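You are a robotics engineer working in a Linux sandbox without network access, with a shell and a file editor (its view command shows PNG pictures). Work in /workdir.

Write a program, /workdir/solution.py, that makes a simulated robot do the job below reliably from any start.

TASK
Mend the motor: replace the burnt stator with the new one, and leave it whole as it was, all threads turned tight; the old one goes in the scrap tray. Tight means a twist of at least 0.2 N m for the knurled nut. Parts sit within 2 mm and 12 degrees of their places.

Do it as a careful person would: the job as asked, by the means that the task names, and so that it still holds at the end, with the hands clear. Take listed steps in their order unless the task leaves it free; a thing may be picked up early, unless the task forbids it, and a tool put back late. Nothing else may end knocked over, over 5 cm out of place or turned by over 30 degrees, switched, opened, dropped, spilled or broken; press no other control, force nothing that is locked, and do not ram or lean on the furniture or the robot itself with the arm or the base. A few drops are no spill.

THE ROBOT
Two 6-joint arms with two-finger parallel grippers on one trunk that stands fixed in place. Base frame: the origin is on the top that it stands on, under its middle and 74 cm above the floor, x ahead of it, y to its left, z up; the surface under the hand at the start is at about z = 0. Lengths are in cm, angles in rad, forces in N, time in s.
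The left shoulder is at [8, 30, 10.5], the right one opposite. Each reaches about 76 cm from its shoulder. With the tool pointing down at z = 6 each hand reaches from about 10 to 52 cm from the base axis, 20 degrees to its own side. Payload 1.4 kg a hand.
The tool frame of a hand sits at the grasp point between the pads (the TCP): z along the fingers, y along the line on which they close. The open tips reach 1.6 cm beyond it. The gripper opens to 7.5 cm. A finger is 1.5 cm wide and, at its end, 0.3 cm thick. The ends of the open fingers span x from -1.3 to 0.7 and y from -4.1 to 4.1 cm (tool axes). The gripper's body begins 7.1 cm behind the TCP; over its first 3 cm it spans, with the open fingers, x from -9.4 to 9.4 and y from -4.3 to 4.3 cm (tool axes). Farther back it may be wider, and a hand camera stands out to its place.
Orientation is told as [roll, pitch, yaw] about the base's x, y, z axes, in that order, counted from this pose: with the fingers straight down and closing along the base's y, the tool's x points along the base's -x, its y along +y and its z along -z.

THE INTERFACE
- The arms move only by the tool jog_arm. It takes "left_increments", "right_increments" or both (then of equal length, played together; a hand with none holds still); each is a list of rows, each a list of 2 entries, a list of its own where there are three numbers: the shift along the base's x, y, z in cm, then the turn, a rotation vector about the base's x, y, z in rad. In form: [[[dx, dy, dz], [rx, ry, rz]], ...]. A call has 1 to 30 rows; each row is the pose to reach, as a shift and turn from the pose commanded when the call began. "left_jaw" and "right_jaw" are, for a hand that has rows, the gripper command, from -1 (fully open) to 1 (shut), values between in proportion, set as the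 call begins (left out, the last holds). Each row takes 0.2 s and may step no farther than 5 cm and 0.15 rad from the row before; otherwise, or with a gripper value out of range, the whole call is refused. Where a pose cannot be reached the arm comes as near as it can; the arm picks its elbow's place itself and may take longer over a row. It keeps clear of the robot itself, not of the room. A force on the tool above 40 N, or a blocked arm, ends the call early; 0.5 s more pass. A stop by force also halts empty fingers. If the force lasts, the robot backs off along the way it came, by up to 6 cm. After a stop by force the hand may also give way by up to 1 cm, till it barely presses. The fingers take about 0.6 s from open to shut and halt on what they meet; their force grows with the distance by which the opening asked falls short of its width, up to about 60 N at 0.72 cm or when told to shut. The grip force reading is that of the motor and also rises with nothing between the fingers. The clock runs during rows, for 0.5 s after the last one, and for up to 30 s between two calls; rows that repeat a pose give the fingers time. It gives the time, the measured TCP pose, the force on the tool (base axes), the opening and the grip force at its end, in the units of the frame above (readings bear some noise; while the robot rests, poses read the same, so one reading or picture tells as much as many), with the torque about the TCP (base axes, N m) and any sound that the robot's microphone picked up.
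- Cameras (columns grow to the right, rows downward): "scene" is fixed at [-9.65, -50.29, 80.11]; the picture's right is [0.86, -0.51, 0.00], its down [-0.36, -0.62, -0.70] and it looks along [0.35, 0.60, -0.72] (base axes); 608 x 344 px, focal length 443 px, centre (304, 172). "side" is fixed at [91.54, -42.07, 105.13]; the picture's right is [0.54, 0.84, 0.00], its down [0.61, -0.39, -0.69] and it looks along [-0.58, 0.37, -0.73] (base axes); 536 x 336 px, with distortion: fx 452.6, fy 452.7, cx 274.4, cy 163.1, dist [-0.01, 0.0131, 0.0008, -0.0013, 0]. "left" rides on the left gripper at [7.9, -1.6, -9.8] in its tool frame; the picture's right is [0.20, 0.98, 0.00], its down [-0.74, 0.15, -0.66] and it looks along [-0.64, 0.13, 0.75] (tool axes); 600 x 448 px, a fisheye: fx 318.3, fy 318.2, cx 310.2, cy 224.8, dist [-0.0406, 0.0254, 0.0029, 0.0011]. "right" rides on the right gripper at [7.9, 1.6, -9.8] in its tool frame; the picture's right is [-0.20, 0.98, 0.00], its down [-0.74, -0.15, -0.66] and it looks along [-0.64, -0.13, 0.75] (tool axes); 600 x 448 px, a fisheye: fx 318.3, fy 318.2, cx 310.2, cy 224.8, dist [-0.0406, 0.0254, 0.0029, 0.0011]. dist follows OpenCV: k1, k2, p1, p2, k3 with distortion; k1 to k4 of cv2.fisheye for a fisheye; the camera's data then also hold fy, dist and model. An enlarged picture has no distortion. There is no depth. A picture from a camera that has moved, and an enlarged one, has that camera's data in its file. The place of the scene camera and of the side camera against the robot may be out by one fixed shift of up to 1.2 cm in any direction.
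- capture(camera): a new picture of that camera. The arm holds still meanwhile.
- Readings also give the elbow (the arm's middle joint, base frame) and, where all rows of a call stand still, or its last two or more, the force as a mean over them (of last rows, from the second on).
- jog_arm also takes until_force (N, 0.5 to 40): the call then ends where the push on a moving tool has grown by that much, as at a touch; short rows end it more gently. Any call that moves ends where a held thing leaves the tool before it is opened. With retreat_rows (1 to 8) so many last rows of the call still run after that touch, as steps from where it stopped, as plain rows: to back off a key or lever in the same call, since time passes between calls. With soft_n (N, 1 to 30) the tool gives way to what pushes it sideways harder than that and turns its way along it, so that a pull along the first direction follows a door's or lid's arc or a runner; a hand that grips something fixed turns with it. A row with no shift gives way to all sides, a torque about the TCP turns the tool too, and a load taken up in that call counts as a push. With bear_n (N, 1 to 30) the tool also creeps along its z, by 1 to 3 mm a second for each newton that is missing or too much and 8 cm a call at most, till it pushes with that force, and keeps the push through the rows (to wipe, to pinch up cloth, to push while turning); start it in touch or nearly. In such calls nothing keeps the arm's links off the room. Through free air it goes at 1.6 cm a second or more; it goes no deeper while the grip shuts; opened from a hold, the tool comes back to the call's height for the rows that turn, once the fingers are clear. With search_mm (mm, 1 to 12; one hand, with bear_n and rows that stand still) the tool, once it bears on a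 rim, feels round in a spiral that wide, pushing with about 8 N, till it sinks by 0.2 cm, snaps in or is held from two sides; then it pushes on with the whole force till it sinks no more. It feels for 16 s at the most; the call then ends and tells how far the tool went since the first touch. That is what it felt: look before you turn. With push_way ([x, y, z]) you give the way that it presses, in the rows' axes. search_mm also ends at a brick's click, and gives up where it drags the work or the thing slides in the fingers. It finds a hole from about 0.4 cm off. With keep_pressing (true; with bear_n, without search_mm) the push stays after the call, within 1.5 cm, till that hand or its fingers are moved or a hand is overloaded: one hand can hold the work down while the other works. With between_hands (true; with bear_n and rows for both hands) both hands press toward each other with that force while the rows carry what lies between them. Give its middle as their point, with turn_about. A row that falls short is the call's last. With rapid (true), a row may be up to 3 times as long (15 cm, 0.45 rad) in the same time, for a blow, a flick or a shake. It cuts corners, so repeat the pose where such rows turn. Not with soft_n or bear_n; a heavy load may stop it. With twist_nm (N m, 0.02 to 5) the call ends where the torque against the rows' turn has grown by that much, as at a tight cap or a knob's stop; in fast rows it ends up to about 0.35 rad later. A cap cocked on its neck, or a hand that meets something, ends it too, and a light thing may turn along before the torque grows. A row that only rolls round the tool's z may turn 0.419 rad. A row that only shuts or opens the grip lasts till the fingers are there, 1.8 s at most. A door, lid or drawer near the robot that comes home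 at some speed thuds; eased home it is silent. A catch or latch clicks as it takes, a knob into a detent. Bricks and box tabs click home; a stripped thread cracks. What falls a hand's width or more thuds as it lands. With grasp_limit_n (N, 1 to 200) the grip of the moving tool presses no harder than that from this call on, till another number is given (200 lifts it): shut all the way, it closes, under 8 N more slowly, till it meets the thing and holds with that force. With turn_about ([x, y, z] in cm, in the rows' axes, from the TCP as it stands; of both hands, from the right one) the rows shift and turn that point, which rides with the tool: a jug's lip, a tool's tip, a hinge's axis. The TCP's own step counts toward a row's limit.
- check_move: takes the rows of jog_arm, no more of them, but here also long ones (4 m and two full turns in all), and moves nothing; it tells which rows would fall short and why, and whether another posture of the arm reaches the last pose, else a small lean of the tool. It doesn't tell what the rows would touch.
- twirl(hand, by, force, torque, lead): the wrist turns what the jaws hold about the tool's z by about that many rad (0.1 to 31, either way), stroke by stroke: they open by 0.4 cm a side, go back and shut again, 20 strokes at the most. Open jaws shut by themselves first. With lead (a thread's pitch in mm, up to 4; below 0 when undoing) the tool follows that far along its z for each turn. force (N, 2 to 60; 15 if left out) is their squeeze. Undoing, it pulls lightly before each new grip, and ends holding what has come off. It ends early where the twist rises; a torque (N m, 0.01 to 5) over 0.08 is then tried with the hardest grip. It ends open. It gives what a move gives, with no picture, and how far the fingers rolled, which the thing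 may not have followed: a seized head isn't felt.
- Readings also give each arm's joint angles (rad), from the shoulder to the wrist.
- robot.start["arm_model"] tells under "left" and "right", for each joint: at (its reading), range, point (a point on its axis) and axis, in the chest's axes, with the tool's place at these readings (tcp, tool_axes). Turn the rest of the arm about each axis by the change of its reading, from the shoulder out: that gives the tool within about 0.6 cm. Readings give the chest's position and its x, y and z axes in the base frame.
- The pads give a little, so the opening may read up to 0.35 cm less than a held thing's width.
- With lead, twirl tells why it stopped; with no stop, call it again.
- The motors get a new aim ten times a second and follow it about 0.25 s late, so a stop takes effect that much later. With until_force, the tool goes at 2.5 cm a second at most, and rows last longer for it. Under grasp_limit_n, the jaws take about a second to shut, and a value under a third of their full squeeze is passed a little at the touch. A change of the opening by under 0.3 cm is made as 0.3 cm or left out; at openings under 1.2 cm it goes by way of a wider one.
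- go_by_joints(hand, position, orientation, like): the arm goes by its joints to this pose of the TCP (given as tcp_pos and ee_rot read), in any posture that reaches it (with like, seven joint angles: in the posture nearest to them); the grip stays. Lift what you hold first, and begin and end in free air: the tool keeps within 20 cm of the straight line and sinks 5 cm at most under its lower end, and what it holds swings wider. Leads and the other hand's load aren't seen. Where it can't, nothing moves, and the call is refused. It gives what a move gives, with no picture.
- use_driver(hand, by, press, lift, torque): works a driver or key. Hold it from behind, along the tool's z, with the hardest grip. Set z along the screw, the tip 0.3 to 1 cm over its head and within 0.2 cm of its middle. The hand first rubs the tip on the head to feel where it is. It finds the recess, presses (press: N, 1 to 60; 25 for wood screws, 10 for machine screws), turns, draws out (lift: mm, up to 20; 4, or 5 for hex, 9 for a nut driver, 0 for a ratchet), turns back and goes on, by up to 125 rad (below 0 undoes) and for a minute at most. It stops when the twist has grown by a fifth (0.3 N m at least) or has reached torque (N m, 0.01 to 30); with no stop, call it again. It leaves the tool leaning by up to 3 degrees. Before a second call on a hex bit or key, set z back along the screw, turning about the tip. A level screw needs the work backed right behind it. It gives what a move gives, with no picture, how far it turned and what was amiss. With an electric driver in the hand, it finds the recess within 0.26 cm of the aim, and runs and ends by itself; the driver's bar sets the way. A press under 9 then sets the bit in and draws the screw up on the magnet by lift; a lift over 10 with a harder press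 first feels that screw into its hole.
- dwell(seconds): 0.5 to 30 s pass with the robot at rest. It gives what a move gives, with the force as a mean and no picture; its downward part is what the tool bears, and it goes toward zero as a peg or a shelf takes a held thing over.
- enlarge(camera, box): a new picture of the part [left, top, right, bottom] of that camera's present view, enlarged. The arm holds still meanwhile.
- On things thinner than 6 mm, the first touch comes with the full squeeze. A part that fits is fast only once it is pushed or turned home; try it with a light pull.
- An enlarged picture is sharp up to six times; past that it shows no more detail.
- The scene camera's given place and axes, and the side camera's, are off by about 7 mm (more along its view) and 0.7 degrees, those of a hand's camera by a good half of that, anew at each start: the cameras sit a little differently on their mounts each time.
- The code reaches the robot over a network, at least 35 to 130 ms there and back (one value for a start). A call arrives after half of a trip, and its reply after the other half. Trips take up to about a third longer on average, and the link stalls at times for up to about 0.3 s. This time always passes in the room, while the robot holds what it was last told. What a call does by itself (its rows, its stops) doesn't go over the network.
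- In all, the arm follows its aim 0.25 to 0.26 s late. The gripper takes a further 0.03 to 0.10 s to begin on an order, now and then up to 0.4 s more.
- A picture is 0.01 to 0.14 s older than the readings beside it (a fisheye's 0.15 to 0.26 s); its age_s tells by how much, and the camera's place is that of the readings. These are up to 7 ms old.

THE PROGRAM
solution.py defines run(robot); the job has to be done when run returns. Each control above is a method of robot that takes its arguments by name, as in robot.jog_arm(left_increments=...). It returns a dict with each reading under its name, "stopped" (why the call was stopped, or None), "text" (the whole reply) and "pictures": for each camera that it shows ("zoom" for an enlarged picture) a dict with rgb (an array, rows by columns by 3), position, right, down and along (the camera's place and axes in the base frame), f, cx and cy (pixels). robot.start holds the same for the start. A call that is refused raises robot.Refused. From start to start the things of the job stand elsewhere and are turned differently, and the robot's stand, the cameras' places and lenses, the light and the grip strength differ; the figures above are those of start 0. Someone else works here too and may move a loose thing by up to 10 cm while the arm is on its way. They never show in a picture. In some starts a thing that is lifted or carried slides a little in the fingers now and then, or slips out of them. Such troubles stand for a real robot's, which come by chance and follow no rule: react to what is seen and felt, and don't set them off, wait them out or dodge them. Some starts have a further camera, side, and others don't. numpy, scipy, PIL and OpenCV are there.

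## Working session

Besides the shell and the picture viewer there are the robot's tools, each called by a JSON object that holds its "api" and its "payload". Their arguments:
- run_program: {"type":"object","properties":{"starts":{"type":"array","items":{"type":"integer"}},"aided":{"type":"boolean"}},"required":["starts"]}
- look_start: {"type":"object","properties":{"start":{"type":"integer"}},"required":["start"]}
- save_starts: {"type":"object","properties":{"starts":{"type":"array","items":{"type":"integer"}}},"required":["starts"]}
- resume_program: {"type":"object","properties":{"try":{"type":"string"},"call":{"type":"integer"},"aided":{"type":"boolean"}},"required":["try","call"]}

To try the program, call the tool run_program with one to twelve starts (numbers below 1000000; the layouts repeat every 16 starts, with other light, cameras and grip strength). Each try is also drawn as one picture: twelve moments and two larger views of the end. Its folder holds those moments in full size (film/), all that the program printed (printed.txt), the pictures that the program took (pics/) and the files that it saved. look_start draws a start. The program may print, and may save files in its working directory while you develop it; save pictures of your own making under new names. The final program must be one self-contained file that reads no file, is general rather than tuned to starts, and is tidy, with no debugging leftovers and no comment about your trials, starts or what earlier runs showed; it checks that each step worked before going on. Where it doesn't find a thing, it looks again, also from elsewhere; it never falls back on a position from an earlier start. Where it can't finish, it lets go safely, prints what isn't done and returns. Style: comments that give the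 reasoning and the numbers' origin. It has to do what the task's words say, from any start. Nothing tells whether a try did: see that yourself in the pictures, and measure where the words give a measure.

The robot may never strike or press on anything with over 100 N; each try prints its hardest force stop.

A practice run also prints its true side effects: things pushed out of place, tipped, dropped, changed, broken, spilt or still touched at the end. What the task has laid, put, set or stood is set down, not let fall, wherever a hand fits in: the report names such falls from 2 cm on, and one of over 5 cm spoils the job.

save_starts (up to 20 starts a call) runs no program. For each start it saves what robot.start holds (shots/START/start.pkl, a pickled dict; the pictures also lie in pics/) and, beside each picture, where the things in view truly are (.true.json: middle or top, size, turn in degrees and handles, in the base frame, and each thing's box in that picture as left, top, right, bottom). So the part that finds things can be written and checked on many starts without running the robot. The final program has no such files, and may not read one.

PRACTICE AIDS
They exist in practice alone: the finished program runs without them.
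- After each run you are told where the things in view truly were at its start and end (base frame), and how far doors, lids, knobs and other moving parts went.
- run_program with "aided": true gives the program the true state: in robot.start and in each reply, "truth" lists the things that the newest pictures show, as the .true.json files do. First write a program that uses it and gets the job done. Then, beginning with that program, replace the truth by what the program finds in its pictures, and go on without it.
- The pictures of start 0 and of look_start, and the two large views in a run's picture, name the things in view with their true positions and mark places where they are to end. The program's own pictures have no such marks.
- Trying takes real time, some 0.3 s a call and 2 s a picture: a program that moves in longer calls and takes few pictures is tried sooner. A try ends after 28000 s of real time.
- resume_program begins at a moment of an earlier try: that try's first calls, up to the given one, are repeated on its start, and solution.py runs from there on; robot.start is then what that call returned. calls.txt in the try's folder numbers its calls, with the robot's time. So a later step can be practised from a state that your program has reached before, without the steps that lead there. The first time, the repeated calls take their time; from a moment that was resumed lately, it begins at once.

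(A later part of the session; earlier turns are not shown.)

View /workdir/pics/m_scene0.png

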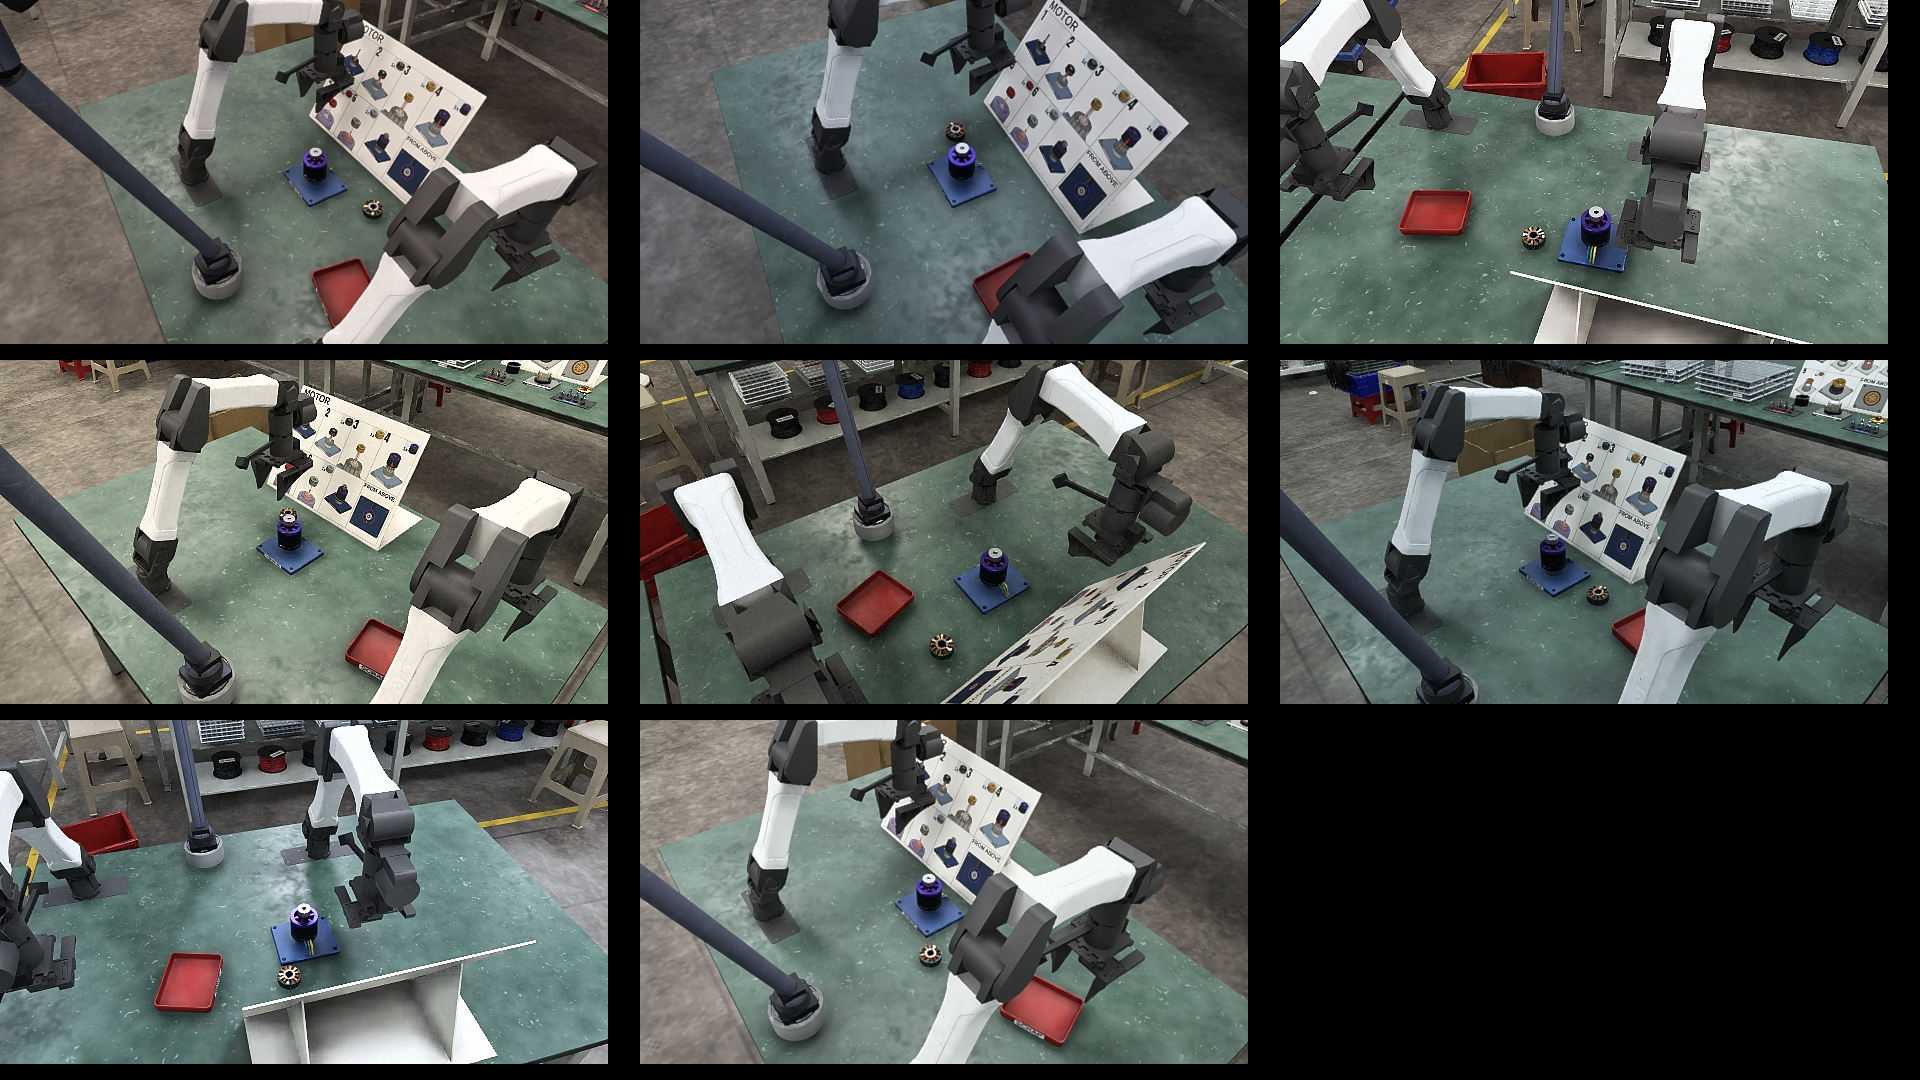

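View /workdir/pics/m_scene1.png

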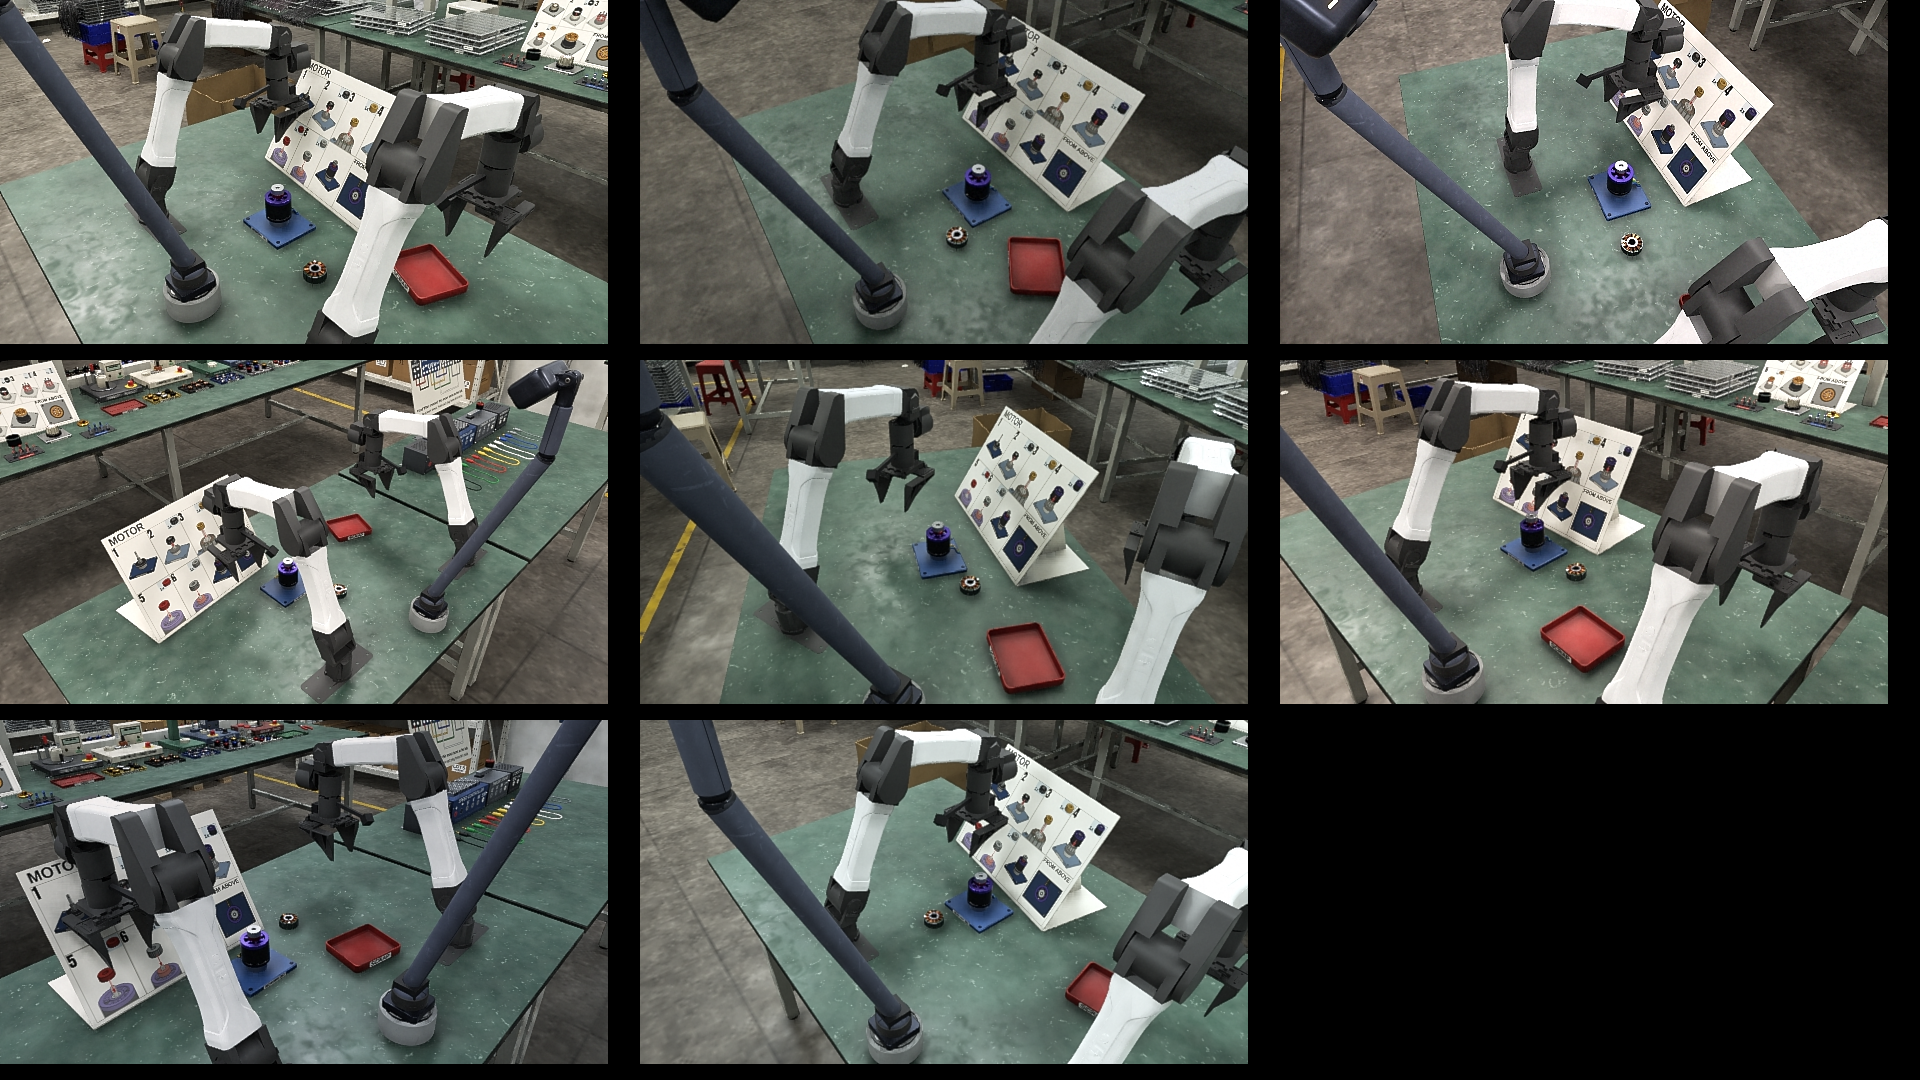

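```bash
cd /workdir; cat > solution.py <<'EOF'
import numpy as np
def run(robot):
    r=robot.jog_arm(left_increments=[[[-1.5*i,1.2*i,1.0*i],[0,0,0]] for i in range(1,11)])
    print(r['text']); print(r.keys(), r['pictures'].keys())
    for box in ([330,35,500,220],[335,45,420,130],[400,80,485,165],[335,110,420,195],[370,140,455,225],[270,135,335,225],[310,200,350,240]):
        r=robot.enlarge(camera='scene',box=box)
        print(r['text']); print({k:(v if k!='rgb' else v.shape) for k,v in r['pictures']['zoom'].items()})
EOF
```

```text
(no output)
```

{"api": "run_program", "payload": {"starts": [12], "aided": true}}

```text
start 12: the program ran to its end; ended at 2 s after 8 calls; force stops 0; side effects: none; picture: runs/002_start12/film.png
truly, at the start (base frame, cm): new stator middle [32.8, 3.9, 1.1], turned 61.0 degrees; brass spacer middle [38.2, 15.6, 7.0], turned -135.0 degrees; purple rotor bell middle [38.2, 15.6, 6.1], turned -135.0 degrees; red collar middle [38.2, 15.6, 8.7], turned -135.0 degrees; knurled nut middle [38.2, 15.6, 9.8], turned -135.0 degrees; burnt stator middle [38.2, 15.6, 5.4], turned -135.0 degrees; mend scrap top [21.4, -13.4, 0.4], turned -138.0 degrees; scrap tray middle [21.4, -13.4, 1.1], turned -138.0 degrees; leaflet middle [59.7, 5.0, 13.3], turned -131.0 degrees
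truly, at the end (base frame, cm): new stator middle [32.8, 3.9, 1.1], turned 61.0 degrees; brass spacer middle [38.2, 15.6, 7.0], turned -135.0 degrees; purple rotor bell middle [38.2, 15.6, 6.1], turned -135.0 degrees; red collar middle [38.2, 15.6, 8.7], turned -135.0 degrees; knurled nut middle [38.2, 15.6, 9.8], turned -135.0 degrees; burnt stator middle [38.2, 15.6, 5.4], turned -135.0 degrees; mend scrap top [21.4, -13.4, 0.4], turned -138.0 degrees; scrap tray middle [21.4, -13.4, 1.1], turned -138.0 degrees; leaflet middle [59.7, 5.0, 13.3], turned -131.0 degrees
 'left_gripper_force', 'left_joint angles', 'left_elbow', 'left hand out of reach, approached as far as the arm can', 'right_tcp_pos', 'right_ee_rot', 'right_force', 'right_wrist_torque', 'right_opening', 'right_gripper_force', 'right_joint angles', 'right_elbow', "left joints allow a turn about the tool's z of", 'chest position', 'chest axes', 'truth', 'pictures']) dict_keys([])
1.86 times; it has an f, cx and cy of its own
{'position': array([-25.49, -25.94,  62.19]), 'right': array([ 0.5105, -0.8599,  0.    ]), 'down': array([-0.5066, -0.3007, -0.8081]), 'along': array([ 0.6948,  0.4125, -0.5891]), 'f': 730.2, 'cx': 97.6, 'cy': 254.7, 'age_s': 0.092, 'rgb': (344, 608, 3)}
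4.05 times; it has an f, cx and cy of its own
{'position': array([-25.49, -25.94,  62.19]), 'right': array([ 0.5105, -0.8599,  0.    ]), 'down': array([-0.5066, -0.3007, -0.8081]), 'along': array([ 0.6948,  0.4125, -0.5891]), 'f': 1589.2, 'cx': 6.5, 'cy': 514.0, 'age_s': 0.075, 'rgb': (344, 608, 3)}
4.05 times; it has an f, cx and cy of its own
{'position': array([-25.49, -25.94,  62.19]), 'right': array([ 0.5105, -0.8599,  0.    ]), 'down': array([-0.5066, -0.3007, -0.8081]), 'along': array([ 0.6948,  0.4125, -0.5891]), 'f': 1589.2, 'cx': -256.5, 'cy': 372.3, 'age_s': 0.069, 'rgb': (344, 608, 3)}
4.05 times; it has an f, cx and cy of its own
{'position': array([-25.49, -25.94,  62.19]), 'right': array([ 0.5105, -0.8599,  0.    ]), 'down': array([-0.5066, -0.3007, -0.8081]), 'along': array([ 0.6948,  0.4125, -0.5891]), 'f': 1589.2, 'cx': 6.5, 'cy': 250.9, 'age_s': 0.052, 'rgb': (344, 608, 3)}
4.05 times; it has an f, cx and cy of its own
{'position': array([-25.49, -25.94,  62.19]), 'right': array([ 0.5105, -0.8599,  0.    ]), 'down': array([-0.5066, -0.3007, -0.8081]), 'along': array([ 0.6948,  0.4125, -0.5891]), 'f': 1589.2, 'cx': -135.1, 'cy': 129.5, 'age_s': 0.102, 'rgb': (344, 608, 3)}
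3.82 times; it has an f, cx and cy of its own
{'position': array([-25.49, -25.94,  62.19]), 'right': array([ 0.5105, -0.8599,  0.    ]), 'down': array([-0.5066, -0.3007, -0.8081]), 'along': array([ 0.6948,  0.4125, -0.5891]), 'f': 1500.9, 'cx': 309.7, 'cy': 141.4, 'age_s': 0.085, 'rgb': (344, 608, 3)}
8.60 times; it has an f, cx and cy of its own
{'position': array([-25.49, -25.94,  62.19]), 'right': array([ 0.5105, -0.8599,  0.    ]), 'down': array([-0.5066, -0.3007, -0.8081]), 'along': array([ 0.6948,  0.4125, -0.5891]), 'f': 3377.0, 'cx': 80.4, 'cy': -240.8, 'age_s': 0.069, 'rgb': (344, 608, 3)}
```

```bash
cd /workdir; ls -R runs | head -60; cat runs/002_start12/printed.txt | head -40; cat runs/002_start12/calls.txt
```

```text
runs:
002_start12

runs/002_start12:
calls.txt
film
film.png
pics
printed.txt
solution.py

runs/002_start12/film:
00_0s.png
01_0s.png
02_0s.png
03_0s.png
04_0s.png
05_0s.png
06_2s.png
07_2s.png
08_2s.png
09_2s.png
10_2s.png
11_2s.png

runs/002_start12/pics:
000_left.json
000_left.png
000_right.json
000_right.png
000_scene.json
000_scene.png
000_side.json
000_side.png
002_zoom.json
002_zoom.png
003_zoom.json
003_zoom.png
004_zoom.json
004_zoom.png
005_zoom.json
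005_zoom.png
006_zoom.json
006_zoom.png
007_zoom.json
007_zoom.png
008_zoom.json
008_zoom.png
clock: 2.0
left_tcp_pos: [30.7, 36.92, 17.35]
left_ee_rot: [-0.005, 0.014, 0.004]
left_force: [3.4, 0.5, 1.9]
left_wrist_torque: [0.01, -0.05, 0.1]
left_opening: 7.49
left_gripper_force: 0.0
left_joint angles: [-0.234, 0.133, 0.0, 1.494, 1.531, 1.569, -0.23]
left_elbow: [11.29, 31.3, 36.7]
left hand out of reach, approached as far as the arm can: row 7 (row 7: joint 4 at its end (1 is at the shoulder); short by 1.8 cm and 0.0 rad)
right_tcp_pos: [39.82, -29.5, 12.0]
right_ee_rot: [0.007, 0.024, 0.0]
right_force: [0.6, -0.7, -0.7]
right_wrist_torque: [0.0, -0.02, -0.03]
right_opening: 7.49
right_gripper_force: 0.0
right_joint angles: [0.01, 0.457, 0.0, 1.286, 1.422, 1.564, 0.009]
right_elbow: [19.6, -29.89, 34.2]
left joints allow a turn about the tool's z of: [1.92, -2.443]
chest position: [-0.0, -0.01, 10.49]
chest axes: [[1.0, 0.0, 0.0], [0.0, 1.0, 0.0], [0.0, 0.0, 1.0]]
dict_keys(['stopped', 'text', 'clock', 'left_tcp_pos', 'left_ee_rot', 'left_force', 'left_wrist_torque', 'left_opening', 'left_gripper_force', 'left_joint angles', 'left_elbow', 'left hand out of reach, approached as far as the arm can', 'right_tcp_pos', 'right_ee_rot', 'right_force', 'right_wrist_torque', 'right_opening', 'right_gripper_force', 'right_joint angles', 'right_elbow', "left joints allow a turn about the tool's z of", 'chest position', 'chest axes', 'truth', 'pictures']) dict_keys([])
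1.86 times; it has an f, cx and cy of its own
{'position': array([-25.49, -25.94,  62.19]), 'right': array([ 0.5105, -0.8599,  0.    ]), 'down': array([-0.5066, -0.3007, -0.8081]), 'along': array([ 0.6948,  0.4125, -0.5891]), 'f': 730.2, 'cx': 97.6, 'cy': 254.7, 'age_s': 0.092, 'rgb': (344, 608, 3)}
4.05 times; it has an f, cx and cy of its own
{'position': array([-25.49, -25.94,  62.19]), 'right': array([ 0.5105, -0.8599,  0.    ]), 'down': array([-0.5066, -0.3007, -0.8081]), 'along': array([ 0.6948,  0.4125, -0.5891]), 'f': 1589.2, 'cx': 6.5, 'cy': 514.0, 'age_s': 0.075, 'rgb': (344, 608, 3)}
4.05 times; it has an f, cx and cy of its own
{'position': array([-25.49, -25.94,  62.19]), 'right': array([ 0.5105, -0.8599,  0.    ]), 'down': array([-0.5066, -0.3007, -0.8081]), 'along': array([ 0.6948,  0.4125, -0.5891]), 'f': 1589.2, 'cx': -256.5, 'cy': 372.3, 'age_s': 0.069, 'rgb': (344, 608, 3)}
4.05 times; it has an f, cx and cy of its own
{'position': array([-25.49, -25.94,  62.19]), 'right': array([ 0.5105, -0.8599,  0.    ]), 'down': array([-0.5066, -0.3007, -0.8081]), 'along': array([ 0.6948,  0.4125, -0.5891]), 'f': 1589.2, 'cx': 6.5, 'cy': 250.9, 'age_s': 0.052, 'rgb': (344, 608, 3)}
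4.05 times; it has an f, cx and cy of its own
{'position': array([-25.49, -25.94,  62.19]), 'right': array([ 0.5105, -0.8599,  0.    ]), 'down': array([-0.5066, -0.3007, -0.8081]), 'along': array([ 0.6948,  0.4125, -0.5891]), 'f': 1589.2, 'cx': -135.1, 'cy': 129.5, 'age_s': 0.102, 'rgb': (344, 608, 3)}
3.82 times; it has an f, cx and cy of its own
{'position': array([-25.49, -25.94,  62.19]), 'right': array([ 0.5105, -0.8599,  0.    ]), 'down': array([-0.5066, -0.3007, -0.8081]), 'along': array([ 0.6948,  0.4125, -0.5891]), 'f': 1500.9, 'cx': 309.7, 'cy': 141.4, 'age_s': 0.085, 'rgb': (344, 608, 3)}
8.60 times; it has an f, cx and cy of its own
{'position': array([-25.49, -25.94,  62.19]), 'right': array([ 0.5105, -0.8599,  0.    ]), 'down': array([-0.5066, -0.3007, -0.8081]), 'along': array([ 0.6948,  0.4125, -0.5891]), 'f': 3377.0, 'cx': 80.4, 'cy': -240.8, 'age_s': 0.069, 'rgb': (344, 608, 3)}
1 2.0 s jog_arm
2 2.0 s enlarge
3 2.1 s enlarge
4 2.1 s enlarge
5 2.2 s enlarge
6 2.2 s enlarge
7 2.3 s enlarge
8 2.3 s enlarge
```

```bash
cd /workdir; cat > mont.py <<'EOF'
import sys
from PIL import Image, ImageDraw
def mont(files,out,cols=3,scale=1.0):
    ims=[Image.open(f).convert('RGB') for f in files]
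    if scale!=1: ims=[im.resize((int(im.width*scale),int(im.height*scale)),Image.LANCZOS) for im in ims]
    w=max(i.width for i in ims); h=max(i.height for i in ims)
    rows=(len(ims)+cols-1)//cols
    W=Image.new('RGB',(w*cols,h*rows))
    for i,(im,f) in enumerate(zip(ims,files)):
        ImageDraw.Draw(im).text((2,2),f.split('/')[-1],fill=(255,255,0))
        W.paste(im,((i%cols)*w,(i//cols)*h))
    W.save(out)
if __name__=='__main__':
    mont(sys.argv[4:],sys.argv[1],int(sys.argv[2]),float(sys.argv[3]))
EOF
python3 mont.py pics/a.png 2 1.4 runs/002_start12/pics/00[3-8]_zoom.png
```

```text
(no output)
```

View /workdir/pics/a.png

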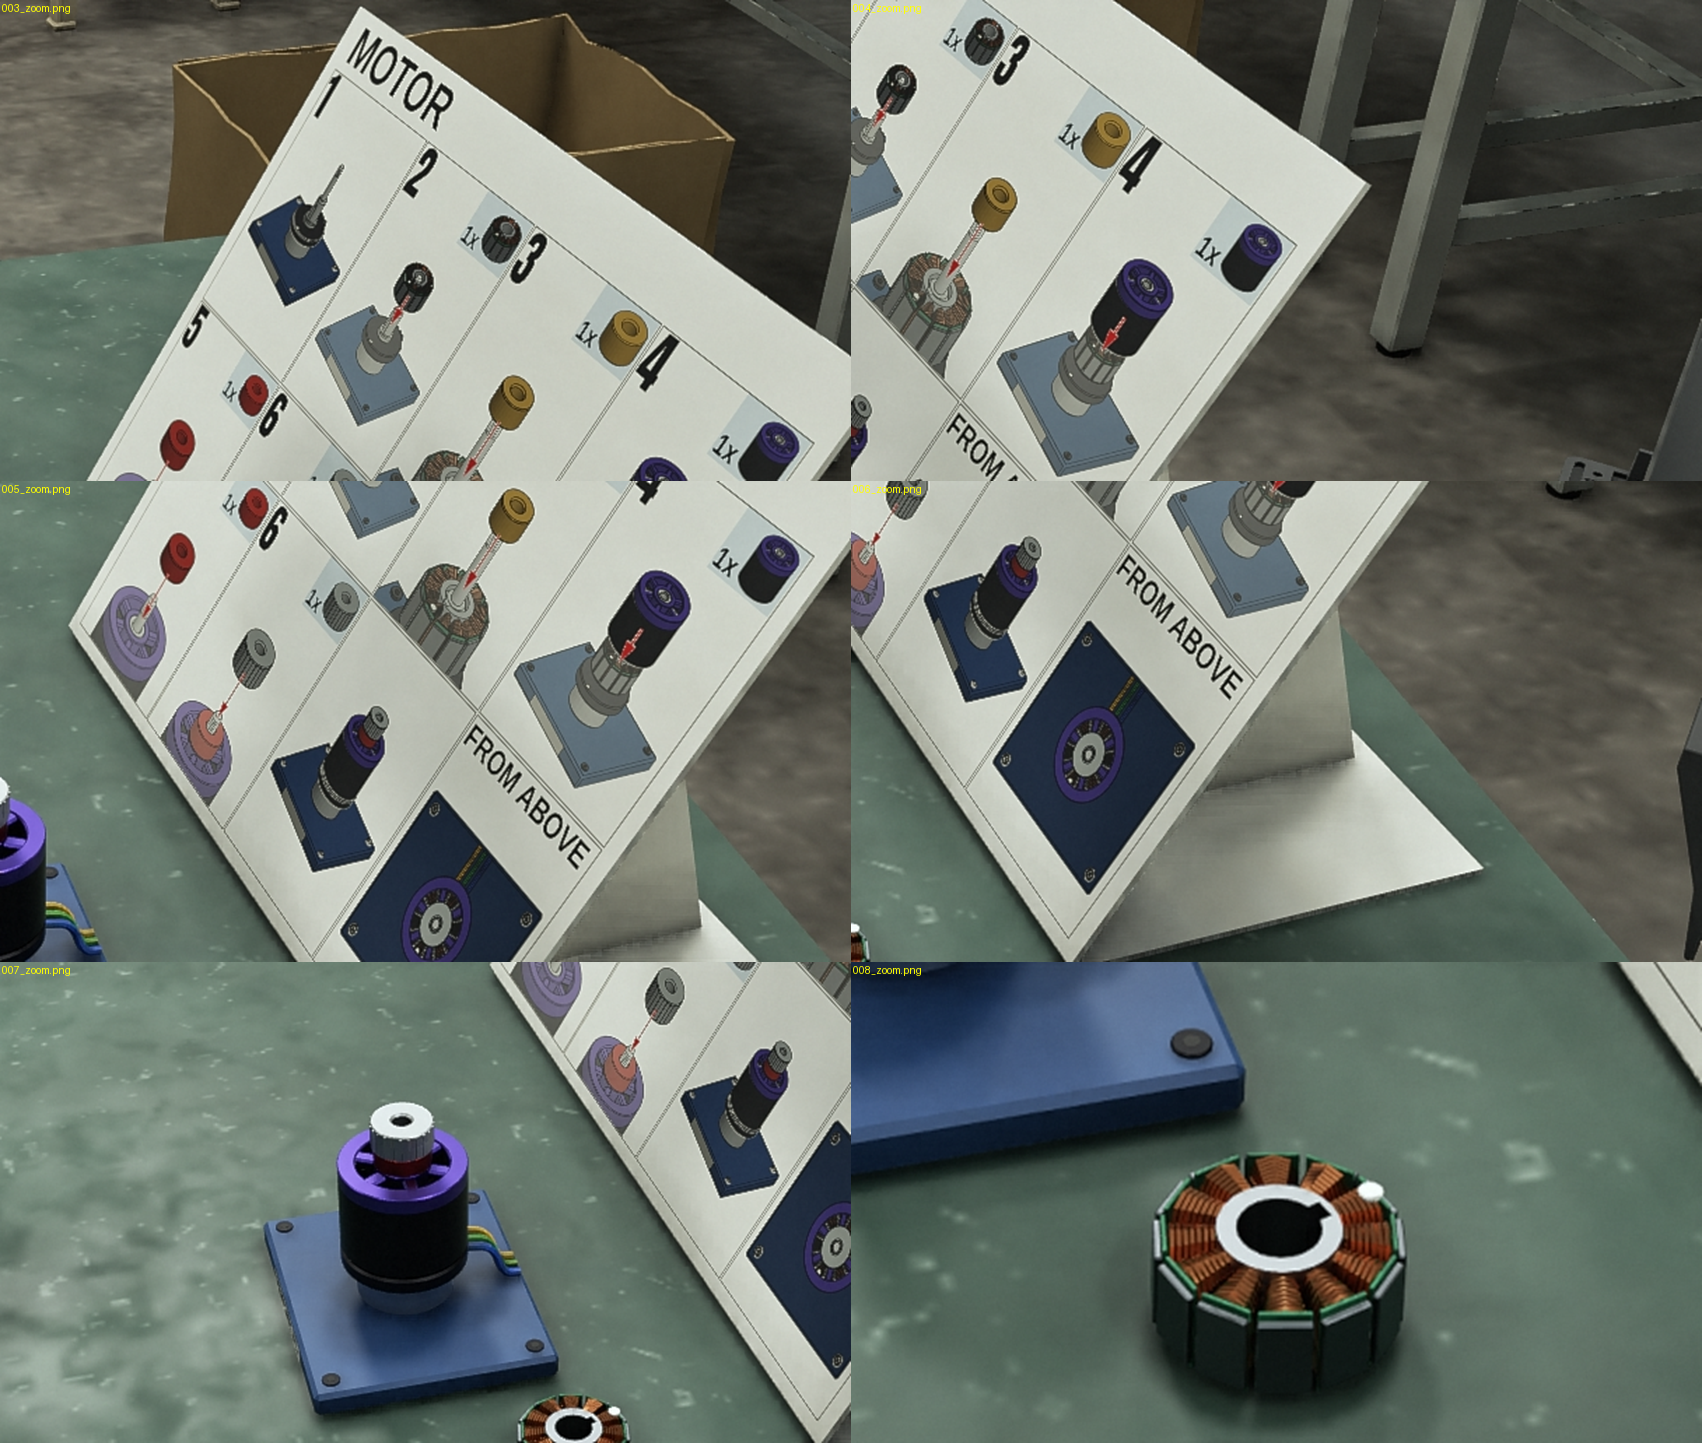

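```bash
cd /workdir; cat > kin.py <<'EOF'
import numpy as np, pickle
from scipy.spatial.transform import Rotation as Rot
from scipy.optimize import least_squares
DOWN=np.diag([-1.,1,-1])
class Kin:
    def __init__(s,m,chest):
        s.at=np.array(m['at']);s.rng=np.array(m['range']);s.pt=np.array(m['point'])+chest;s.ax=np.array(m['axis']);s.tcp=np.array(m['tcp'])+chest;s.R=np.array(m['tool_axes']).T
        s.idx=[0,1,3,4,5,6]
    def fk(s,q):
        R=np.eye(3);t=np.zeros(3)
        for i in s.idx:
            Ri=Rot.from_rotvec(s.ax[i]/np.linalg.norm(s.ax[i])*(q[i]-s.at[i])).as_matrix()
            t=t+R@(s.pt[i]-Ri@s.pt[i]);R=R@Ri
        return R@s.tcp+t,R@s.R
    def ik(s,p,R,q0=None):
        q0=s.at.copy() if q0 is None else np.array(q0)
        def full(x):
            q=q0.copy();q[s.idx]=x;return q
        def f(x):
            a,b=s.fk(full(x));return np.r_[a-p,20*Rot.from_matrix(b@R.T).as_rotvec()]
        r=least_squares(f,np.clip(q0[s.idx],s.rng[s.idx,0]+1e-4,s.rng[s.idx,1]-1e-4),bounds=(s.rng[s.idx,0],s.rng[s.idx,1]))
        return full(r.x),np.linalg.norm(r.fun)
def Rz(a): return Rot.from_rotvec([0,0,a]).as_matrix()
if __name__=='__main__':
    d=pickle.load(open('shots/0/start.pkl','rb'))
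    k=Kin(d['arm_model']['left'],np.array(d['chest position']))
    print(k.fk([-0.234, 0.133, 0.0, 1.494, 1.531, 1.569, -0.23]))
    for yaw in (0,0.8,1.57):
      print('yaw',yaw)
      for r in range(10,56,4):
        zs=[z for z in np.arange(0,30,1.) if k.ik(np.array([6+r,30,z]),Rz(yaw)@DOWN)[1]<0.01]
        print(r,(zs[0],zs[-1]) if zs else None, end='; ')
      print()
EOF
python3 kin.py
```

```text
(array([30.70712559, 36.88143888, 17.32805318]), array([[-0.99990316, -0.00409686, -0.01554458],
       [-0.00407811,  0.99999287, -0.00568609],
       [ 0.01556299, -0.00554703, -0.99991209]]))
yaw 0
10 (np.float64(0.0), np.float64(14.0)); 14 (np.float64(0.0), np.float64(16.0)); 18 (np.float64(0.0), np.float64(17.0)); 22 (np.float64(0.0), np.float64(18.0)); 26 (np.float64(0.0), np.float64(17.0)); 30 (np.float64(0.0), np.float64(16.0)); 34 (np.float64(0.0), np.float64(15.0)); 38 (np.float64(0.0), np.float64(12.0)); 42 (np.float64(0.0), np.float64(9.0)); 46 (np.float64(0.0), np.float64(3.0)); 50 None; 54 None; 
yaw 0.8
10 (np.float64(0.0), np.float64(14.0)); 14 (np.float64(0.0), np.float64(16.0)); 18 (np.float64(0.0), np.float64(17.0)); 22 (np.float64(0.0), np.float64(17.0)); 26 (np.float64(0.0), np.float64(17.0)); 30 (np.float64(0.0), np.float64(17.0)); 34 (np.float64(0.0), np.float64(15.0)); 38 (np.float64(0.0), np.float64(13.0)); 42 (np.float64(0.0), np.float64(10.0)); 46 (np.float64(0.0), np.float64(5.0)); 50 None; 54 None; 
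yaw 1.57
10 (np.float64(0.0), np.float64(12.0)); 14 (np.float64(0.0), np.float64(15.0)); 18 (np.float64(0.0), np.float64(16.0)); 22 (np.float64(0.0), np.float64(17.0)); 26 (np.float64(0.0), np.float64(18.0)); 30 (np.float64(0.0), np.float64(17.0)); 34 (np.float64(0.0), np.float64(16.0)); 38 (np.float64(0.0), np.float64(15.0)); 42 (np.float64(0.0), np.float64(12.0)); 46 (np.float64(0.0), np.float64(9.0)); 50 (np.float64(0.0), np.float64(3.0)); 54 None; 
```

```bash
cd /workdir; cat > base0.py <<'EOF'
import numpy as np, pickle, time
from scipy.spatial.transform import Rotation as Rot
DOWN=np.diag([-1.,1,-1])
def Rz(a): return Rot.from_rotvec([0,0,a]).as_matrix()
class Arm:
    def __init__(s,robot,side):
        s.robot=robot;s.side=side;s.r=robot.start
    @property
    def p(s): return np.array(s.r[s.side+'_tcp_pos'])
    @property
    def R(s): return Rot.from_euler('xyz',s.r[s.side+'_ee_rot']).as_matrix()@DOWN
    def jog(s,rows,jaw=None,**k):
        k[s.side+'_increments']=[[list(map(float,a)),list(map(float,b))] for a,b in rows]
        if jaw is not None: k[s.side+'_jaw']=jaw
        s.r=s.robot.jog_arm(**k); return s.r
    def shift(s,d,w=(0,0,0),step=2.,hold=0,**k):
        d=np.array(d,float);w=np.array(w,float)
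        n=int(max(1,np.ceil(np.linalg.norm(d)/step),np.ceil(np.linalg.norm(w)/0.12)))
        return s.jog([(d*i/n,w*i/n) for i in range(1,n+1)]+[(d,w)]*hold,**k)
    def goto(s,p,R,its=1,**k):
        for i in range(its):
            s.shift(np.array(p)-s.p,Rot.from_matrix(R@s.R.T).as_rotvec(),**k)
        return s.r
    def show(s,tag=''):
        r=s.r;h=s.side
        print(tag,r['clock'],r[h+'_tcp_pos'],r[h+'_ee_rot'],'F',r[h+'_force'],'T',r[h+'_wrist_torque'],'o',r[h+'_opening'],r[h+'_gripper_force'],r['stopped'] or '', [ (k,v) for k,v in r.items() if 'reach' in k or 'sound' in k or 'hear' in k] or '')
def truth(r,name):
    for t in r['truth']:
        if t['name']==name: return t
EOF
cat base0.py > solution.py; cat >> solution.py <<'EOF'
def run(robot):
    L=Arm(robot,'left')
    print(robot.start['truth'])
    m=np.array(truth(robot.start,'knurled nut')['centre'])
    L.goto([L.p[0]-3,L.p[1],14.5],DOWN);L.show()
    R=Rz(-0.5)@DOWN
    for i in range(4):
        L.goto([m[0],m[1],14.5],R);L.show()
    r=robot.capture(camera='left');print(r['text'],r['pictures']['left'].keys(),r.get('truth'))
    r=robot.enlarge(camera='left',box=[200,60,400,210]);print({k:v for k,v in r['pictures']['zoom'].items() if k!='rgb'})
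    r=robot.enlarge(camera='left',box=[150,0,450,224]);print({k:v for k,v in r['pictures']['zoom'].items() if k!='rgb'})
    for i in range(5):
        L.shift([0.1,0,0]);L.show('x+1mm')
    for i in range(8):
        L.shift([-0.1,0,0]);L.show('x-1mm')
    for i in range(5):
        L.shift([0,0.1,0]);L.show('y+1mm')
    for i in range(8):
        L.shift([0,-0.1,0]);L.show('y-1mm')
    for i in range(5):
        L.shift([0,0,-0.1]);L.show('z-1mm')
    for i in range(8):
        L.shift([0,0,0.1]);L.show('z+1mm')
    for i in range(3):
        L.goto([m[0],m[1],10.5],R);L.show()
    r=robot.capture(camera='left')
    r=robot.enlarge(camera='left',box=[200,100,400,250])
    r=robot.capture(camera='side')
    r=robot.enlarge(camera='side',box=[270,140,370,230])
EOF
```

```text
(no output)
```

{"api": "run_program", "payload": {"starts": [0], "aided": true}}

```text
start 0: the program ran to its end; ended at 42 s after 54 calls; force stops 0; side effects: none; picture: runs/003_start0/film.png
truly, at the start (base frame, cm): new stator middle [37.6, -2.0, 1.1], turned -40.0 degrees; brass spacer middle [31.0, 13.0, 7.0], turned -90.0 degrees; purple rotor bell middle [31.0, 13.0, 6.1], turned -90.0 degrees; red collar middle [31.0, 13.0, 8.7], turned -90.0 degrees; knurled nut middle [31.0, 13.0, 9.8], turned -90.0 degrees; burnt stator middle [31.0, 13.0, 5.4], turned -90.0 degrees; mend scrap top [20.3, -16.9, 0.4], turned -101.0 degrees; leaflet middle [54.0, 15.5, 13.3], turned -86.0 degrees; scrap tray middle [20.3, -16.9, 1.1], turned -101.0 degrees
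truly, at the end (base frame, cm): new stator middle [37.6, -2.0, 1.1], turned -40.0 degrees; brass spacer middle [31.0, 13.0, 7.0], turned -90.0 degrees; purple rotor bell middle [31.0, 13.0, 6.1], turned -90.0 degrees; red collar middle [31.0, 13.0, 8.7], turned -90.0 degrees; knurled nut middle [31.0, 13.0, 9.8], turned -90.0 degrees; burnt stator middle [31.0, 13.0, 5.4], turned -90.0 degrees; mend scrap top [20.3, -16.9, 0.4], turned -101.0 degrees; leaflet middle [54.0, 15.5, 13.3], turned -86.0 degrees; scrap tray middle [20.3, -16.9, 1.1], turned -101.0 degrees
1.4, 1.4] T [0.01, 0.04, 0.01] o 7.5 0.0  
y-1mm 23.2 [30.81, 13.1, 14.23] [0.002, 0.011, -0.498] F [2.5, -1.8, 0.5] T [0.01, 0.03, -0.01] o 7.5 0.0  
y-1mm 24.0 [30.75, 13.03, 14.23] [0.002, 0.01, -0.499] F [0.1, -0.3, 0.8] T [-0.01, 0.03, 0.0] o 7.5 0.0  
y-1mm 24.8 [30.74, 13.01, 14.23] [0.002, 0.01, -0.501] F [0.4, 0.2, -0.5] T [0.0, 0.02, -0.02] o 7.5 0.1  
y-1mm 25.7 [30.72, 12.97, 14.22] [0.002, 0.01, -0.499] F [-0.9, 1.7, -2.3] T [-0.02, 0.0, -0.04] o 7.5 0.0  
y-1mm 26.5 [30.7, 12.93, 14.23] [0.002, 0.01, -0.501] F [-0.5, 1.6, -1.5] T [0.02, 0.03, -0.04] o 7.5 0.1  
y-1mm 27.3 [30.74, 12.85, 14.34] [0.0, 0.005, -0.501] F [0.2, 1.4, -0.4] T [0.0, 0.02, -0.07] o 7.5 0.0  
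y-1mm 28.1 [30.73, 12.83, 14.34] [0.0, 0.005, -0.501] F [-2.0, 1.9, -1.7] T [0.05, 0.0, -0.01] o 7.5 0.0  
z-1mm 29.0 [30.75, 12.81, 14.33] [0.0, 0.005, -0.501] F [-1.9, 3.3, -1.7] T [-0.01, 0.03, -0.07] o 7.5 0.1  
z-1mm 29.8 [30.82, 12.75, 14.33] [0.0, 0.002, -0.501] F [-0.3, 1.4, 0.6] T [-0.01, 0.04, -0.04] o 7.5 0.1  
z-1mm 30.6 [30.87, 12.69, 14.3] [0.0, -0.002, -0.501] F [1.8, 0.8, 2.0] T [0.02, 0.05, -0.05] o 7.5 0.1  
z-1mm 31.4 [30.9, 12.69, 14.18] [0.0, -0.002, -0.501] F [1.6, -0.3, 1.5] T [0.03, 0.04, -0.04] o 7.5 0.0  
z-1mm 32.3 [30.9, 12.66, 14.08] [0.0, -0.002, -0.501] F [-1.1, 0.8, -0.2] T [0.02, -0.01, -0.03] o 7.5 0.1  
z+1mm 33.1 [30.89, 12.66, 14.09] [0.0, -0.002, -0.501] F [0.4, 0.1, 0.8] T [0.04, -0.01, -0.05] o 7.5 0.1  
z+1mm 34.0 [30.88, 12.67, 14.09] [0.0, -0.002, -0.501] F [-0.4, 1.3, -0.9] T [0.02, 0.06, -0.03] o 7.5 0.2  
z+1mm 34.8 [30.83, 12.7, 14.13] [0.0, 0.0, -0.501] F [-1.5, 1.4, -1.4] T [-0.01, -0.02, -0.06] o 7.5 0.1  
z+1mm 35.6 [30.83, 12.71, 14.24] [0.0, 0.0, -0.501] F [-1.3, 2.8, -2.4] T [-0.03, -0.01, -0.05] o 7.5 0.0  
z+1mm 36.4 [30.81, 12.71, 14.27] [0.0, 0.0, -0.501] F [-2.4, 4.0, -3.1] T [-0.04, -0.06, -0.05] o 7.5 0.1  
z+1mm 37.3 [30.83, 12.7, 14.44] [0.0, 0.0, -0.501] F [-2.7, 3.4, -3.3] T [-0.02, -0.01, -0.07] o 7.5 0.0  
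z+1mm 38.1 [30.83, 12.7, 14.44] [0.0, 0.0, -0.501] F [-1.6, 2.7, -1.7] T [-0.04, -0.01, -0.06] o 7.5 0.0  
z+1mm 38.9 [30.86, 12.69, 14.63] [0.0, -0.002, -0.501] F [-2.4, 2.6, -1.9] T [-0.01, -0.03, -0.03] o 7.5 0.0  
 40.2 [30.98, 12.71, 10.7] [0.0, -0.002, -0.499] F [2.4, -1.0, 1.1] T [0.01, 0.05, 0.01] o 7.5 0.1  
 41.0 [30.9, 12.96, 10.39] [0.0, 0.007, -0.498] F [0.6, -1.2, 2.3] T [0.01, 0.04, 0.05] o 7.5 0.2  
 41.8 [30.96, 13.0, 10.34] [0.0, 0.005, -0.496] F [0.1, -0.8, 0.5] T [-0.01, 0.0, 0.07] o 7.5 0.0
```

```bash
cd /workdir; tail -n +2 runs/003_start0/printed.txt | cut -c1-260 | grep -v -E '^(right_|left_|chest|clock)' | head -32; ls runs/003_start0/pics; python3 mont.py pics/a.png 3 1.1 runs/003_start0/pics/0{06,07,08,51,52,54}*.png
```

```text
 1.2 [36.66, 29.56, 14.22] [-0.005, 0.0, 0.0] F [1.2, -0.2, -0.9] T [-0.03, -0.02, -0.01] o 7.5 0.1  
 3.6 [30.68, 13.27, 14.76] [0.0, -0.003, -0.502] F [-5.2, 4.9, -4.2] T [-0.01, -0.02, -0.06] o 7.5 0.0  
 4.5 [30.92, 13.05, 14.51] [0.0, 0.002, -0.501] F [-3.3, 2.6, -3.3] T [0.0, 0.03, -0.04] o 7.5 0.0  
 5.3 [31.02, 12.92, 14.59] [0.0, -0.002, -0.5] F [-4.0, 2.0, -1.1] T [0.0, 0.04, 0.0] o 7.5 0.1  
 6.1 [31.06, 12.9, 14.57] [0.0, -0.004, -0.5] F [0.6, 0.9, -0.5] T [-0.01, 0.01, -0.01] o 7.5 0.0  
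taken dict_keys(['position', 'right', 'down', 'along', 'f', 'cx', 'cy', 'fy', 'dist', 'model', 'age_s', 'rgb']) [{'name': 'new stator', 'centre': [37.6, -2.0, 1.1], 'size': [4.5, 4.5, 2.2], 'yaw': -40.0, 'tilt': 0, 'foot_top_z': [0.0, 2.2]}, {'name': 'brass sp
{'position': array([23.29, 15.22, 24.39]), 'right': array([0.2926, 0.9562, 0.001 ]), 'down': array([ 0.7198, -0.2209,  0.6581]), 'along': array([ 0.6295, -0.1919, -0.7529]), 'f': 821.4, 'cx': 333.0, 'cy': 568.1, 'age_s': 0.219}
{'position': array([23.29, 15.22, 24.39]), 'right': array([0.2926, 0.9562, 0.001 ]), 'down': array([ 0.7198, -0.2209,  0.6581]), 'along': array([ 0.6295, -0.1919, -0.7529]), 'f': 462.9, 'cx': 324.8, 'cy': 528.6, 'age_s': 0.226}
x+1mm 7.4 [31.07, 12.92, 14.56] [0.0, -0.004, -0.499] F [-1.2, 0.9, 0.7] T [0.03, 0.0, -0.02] o 7.5 0.1  
x+1mm 8.2 [31.09, 12.91, 14.53] [0.0, -0.002, -0.499] F [-4.1, 3.0, -2.1] T [-0.01, 0.01, -0.03] o 7.5 0.0  
x+1mm 9.1 [31.22, 12.85, 14.48] [0.0, -0.002, -0.499] F [-3.6, 2.3, -1.9] T [-0.04, -0.02, 0.03] o 7.5 0.0  
x+1mm 9.9 [31.36, 12.82, 14.44] [0.0, -0.001, -0.497] F [-3.6, 1.6, -1.5] T [-0.01, -0.02, 0.03] o 7.5 0.0  
x+1mm 10.7 [31.41, 12.84, 14.5] [0.0, -0.003, -0.497] F [-3.8, 3.0, -2.9] T [0.0, -0.04, 0.01] o 7.5 0.0  
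x-1mm 11.6 [31.44, 12.75, 14.47] [0.0, -0.003, -0.497] F [-2.8, 1.6, -0.7] T [0.0, 0.04, 0.02] o 7.5 0.1  
x-1mm 12.4 [31.42, 12.73, 14.47] [0.0, -0.003, -0.497] F [-1.0, -0.6, 0.2] T [0.0, 0.01, -0.01] o 7.5 0.0  
x-1mm 13.2 [31.37, 12.71, 14.44] [0.0, -0.004, -0.499] F [1.4, -0.2, 1.8] T [0.03, 0.01, -0.05] o 7.5 0.1  
x-1mm 14.1 [31.37, 12.74, 14.43] [0.0, -0.002, -0.499] F [2.4, -1.6, 1.4] T [-0.01, -0.02, -0.01] o 7.5 0.1  
x-1mm 14.9 [31.33, 12.72, 14.41] [0.0, -0.002, -0.501] F [2.6, -1.3, 1.8] T [0.02, -0.02, -0.02] o 7.5 0.0  
x-1mm 15.7 [31.18, 12.8, 14.3] [0.0, 0.005, -0.501] F [2.8, -0.5, 1.7] T [-0.01, 0.01, -0.02] o 7.5 0.0  
x-1mm 16.6 [31.11, 12.76, 14.33] [0.0, 0.005, -0.501] F [5.1, -3.5, 3.0] T [0.03, 0.05, -0.03] o 7.5 0.0  
x-1mm 17.4 [31.02, 12.82, 14.22] [0.0, 0.009, -0.501] F [4.0, -1.7, 1.0] T [0.03, 0.04, -0.03] o 7.5 0.1  
y+1mm 18.2 [30.95, 12.9, 14.21] [0.0, 0.009, -0.501] F [3.1, -1.2, 1.1] T [0.01, 0.02, -0.02] o 7.5 0.1  
y+1mm 19.1 [30.96, 12.92, 14.2] [0.002, 0.009, -0.499] F [3.5, -1.8, 1.8] T [0.02, 0.01, -0.05] o 7.5 0.1  
y+1mm 19.9 [30.86, 13.06, 14.22] [0.002, 0.011, -0.497] F [4.0, -1.2, 1.6] T [-0.01, -0.01, -0.01] o 7.5 0.1  
y+1mm 20.7 [30.87, 13.09, 14.21] [0.002, 0.011, -0.497] F [3.1, -2.7, 1.9] T [-0.02, 0.0, 0.05] o 7.5 0.0  
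y+1mm 21.5 [30.84, 13.14, 14.22] [0.001, 0.01, -0.496] F [3.2, -3.7, 2.1] T [0.02, 0.03, 0.04] o 7.5 0.1  
y-1mm 22.4 [30.82, 13.12, 14.23] [0.002, 0.011, -0.498] F [2.6, -1.4, 1.4] T [0.01, 0.04, 0.01] o 7.5 0.0  
y-1mm 23.2 [30.81, 13.1, 14.23] [0.002, 0.011, -0.498] F [2.5, -1.8, 0.5] T [0.01, 0.03, -0.01] o 7.5 0.0  
y-1mm 24.0 [30.75, 13.03, 14.23] [0.002, 0.01, -0.499] F [0.1, -0.3, 0.8] T [-0.01, 0.03, 0.0] o 7.5 0.0  
y-1mm 24.8 [30.74, 13.01, 14.23] [0.002, 0.01, -0.501] F [0.4, 0.2, -0.5] T [0.0, 0.02, -0.02] o 7.5 0.1  
y-1mm 25.7 [30.72, 12.97, 14.22] [0.002, 0.01, -0.499] F [-0.9, 1.7, -2.3] T [-0.02, 0.0, -0.04] o 7.5 0.0  
y-1mm 26.5 [30.7, 12.93, 14.23] [0.002, 0.01, -0.501] F [-0.5, 1.6, -1.5] T [0.02, 0.03, -0.04] o 7.5 0.1  
000_left.json
000_left.png
000_right.json
000_right.png
000_scene.json
000_scene.png
000_side.json
000_side.png
007_left.json
007_left.png
008_zoom.json
008_zoom.png
009_zoom.json
009_zoom.png
058_left.json
058_left.png
059_zoom.json
059_zoom.png
060_side.json
060_side.png
061_zoom.json
061_zoom.pngTraceback (most recent call last):
  File "/workdir/mont.py", line 14, in <module>
    mont(sys.argv[4:],sys.argv[1],int(sys.argv[2]),float(sys.argv[3]))
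    ~~~~^^^^^^^^^^^^^^^^^^^^^^^^^^^^^^^^^^^^^^^^^^^^^^^^^^^^^^^^^^^^^^
  File "/workdir/mont.py", line 4, in mont
    ims=[Image.open(f).convert('RGB') for f in files]
         ~~~~~~~~~~^^^
    fp = builtins.open(filename, "rb")
FileNotFoundError: [Errno 2] No such file or directory: 'runs/003_start0/pics/006*.png'
```

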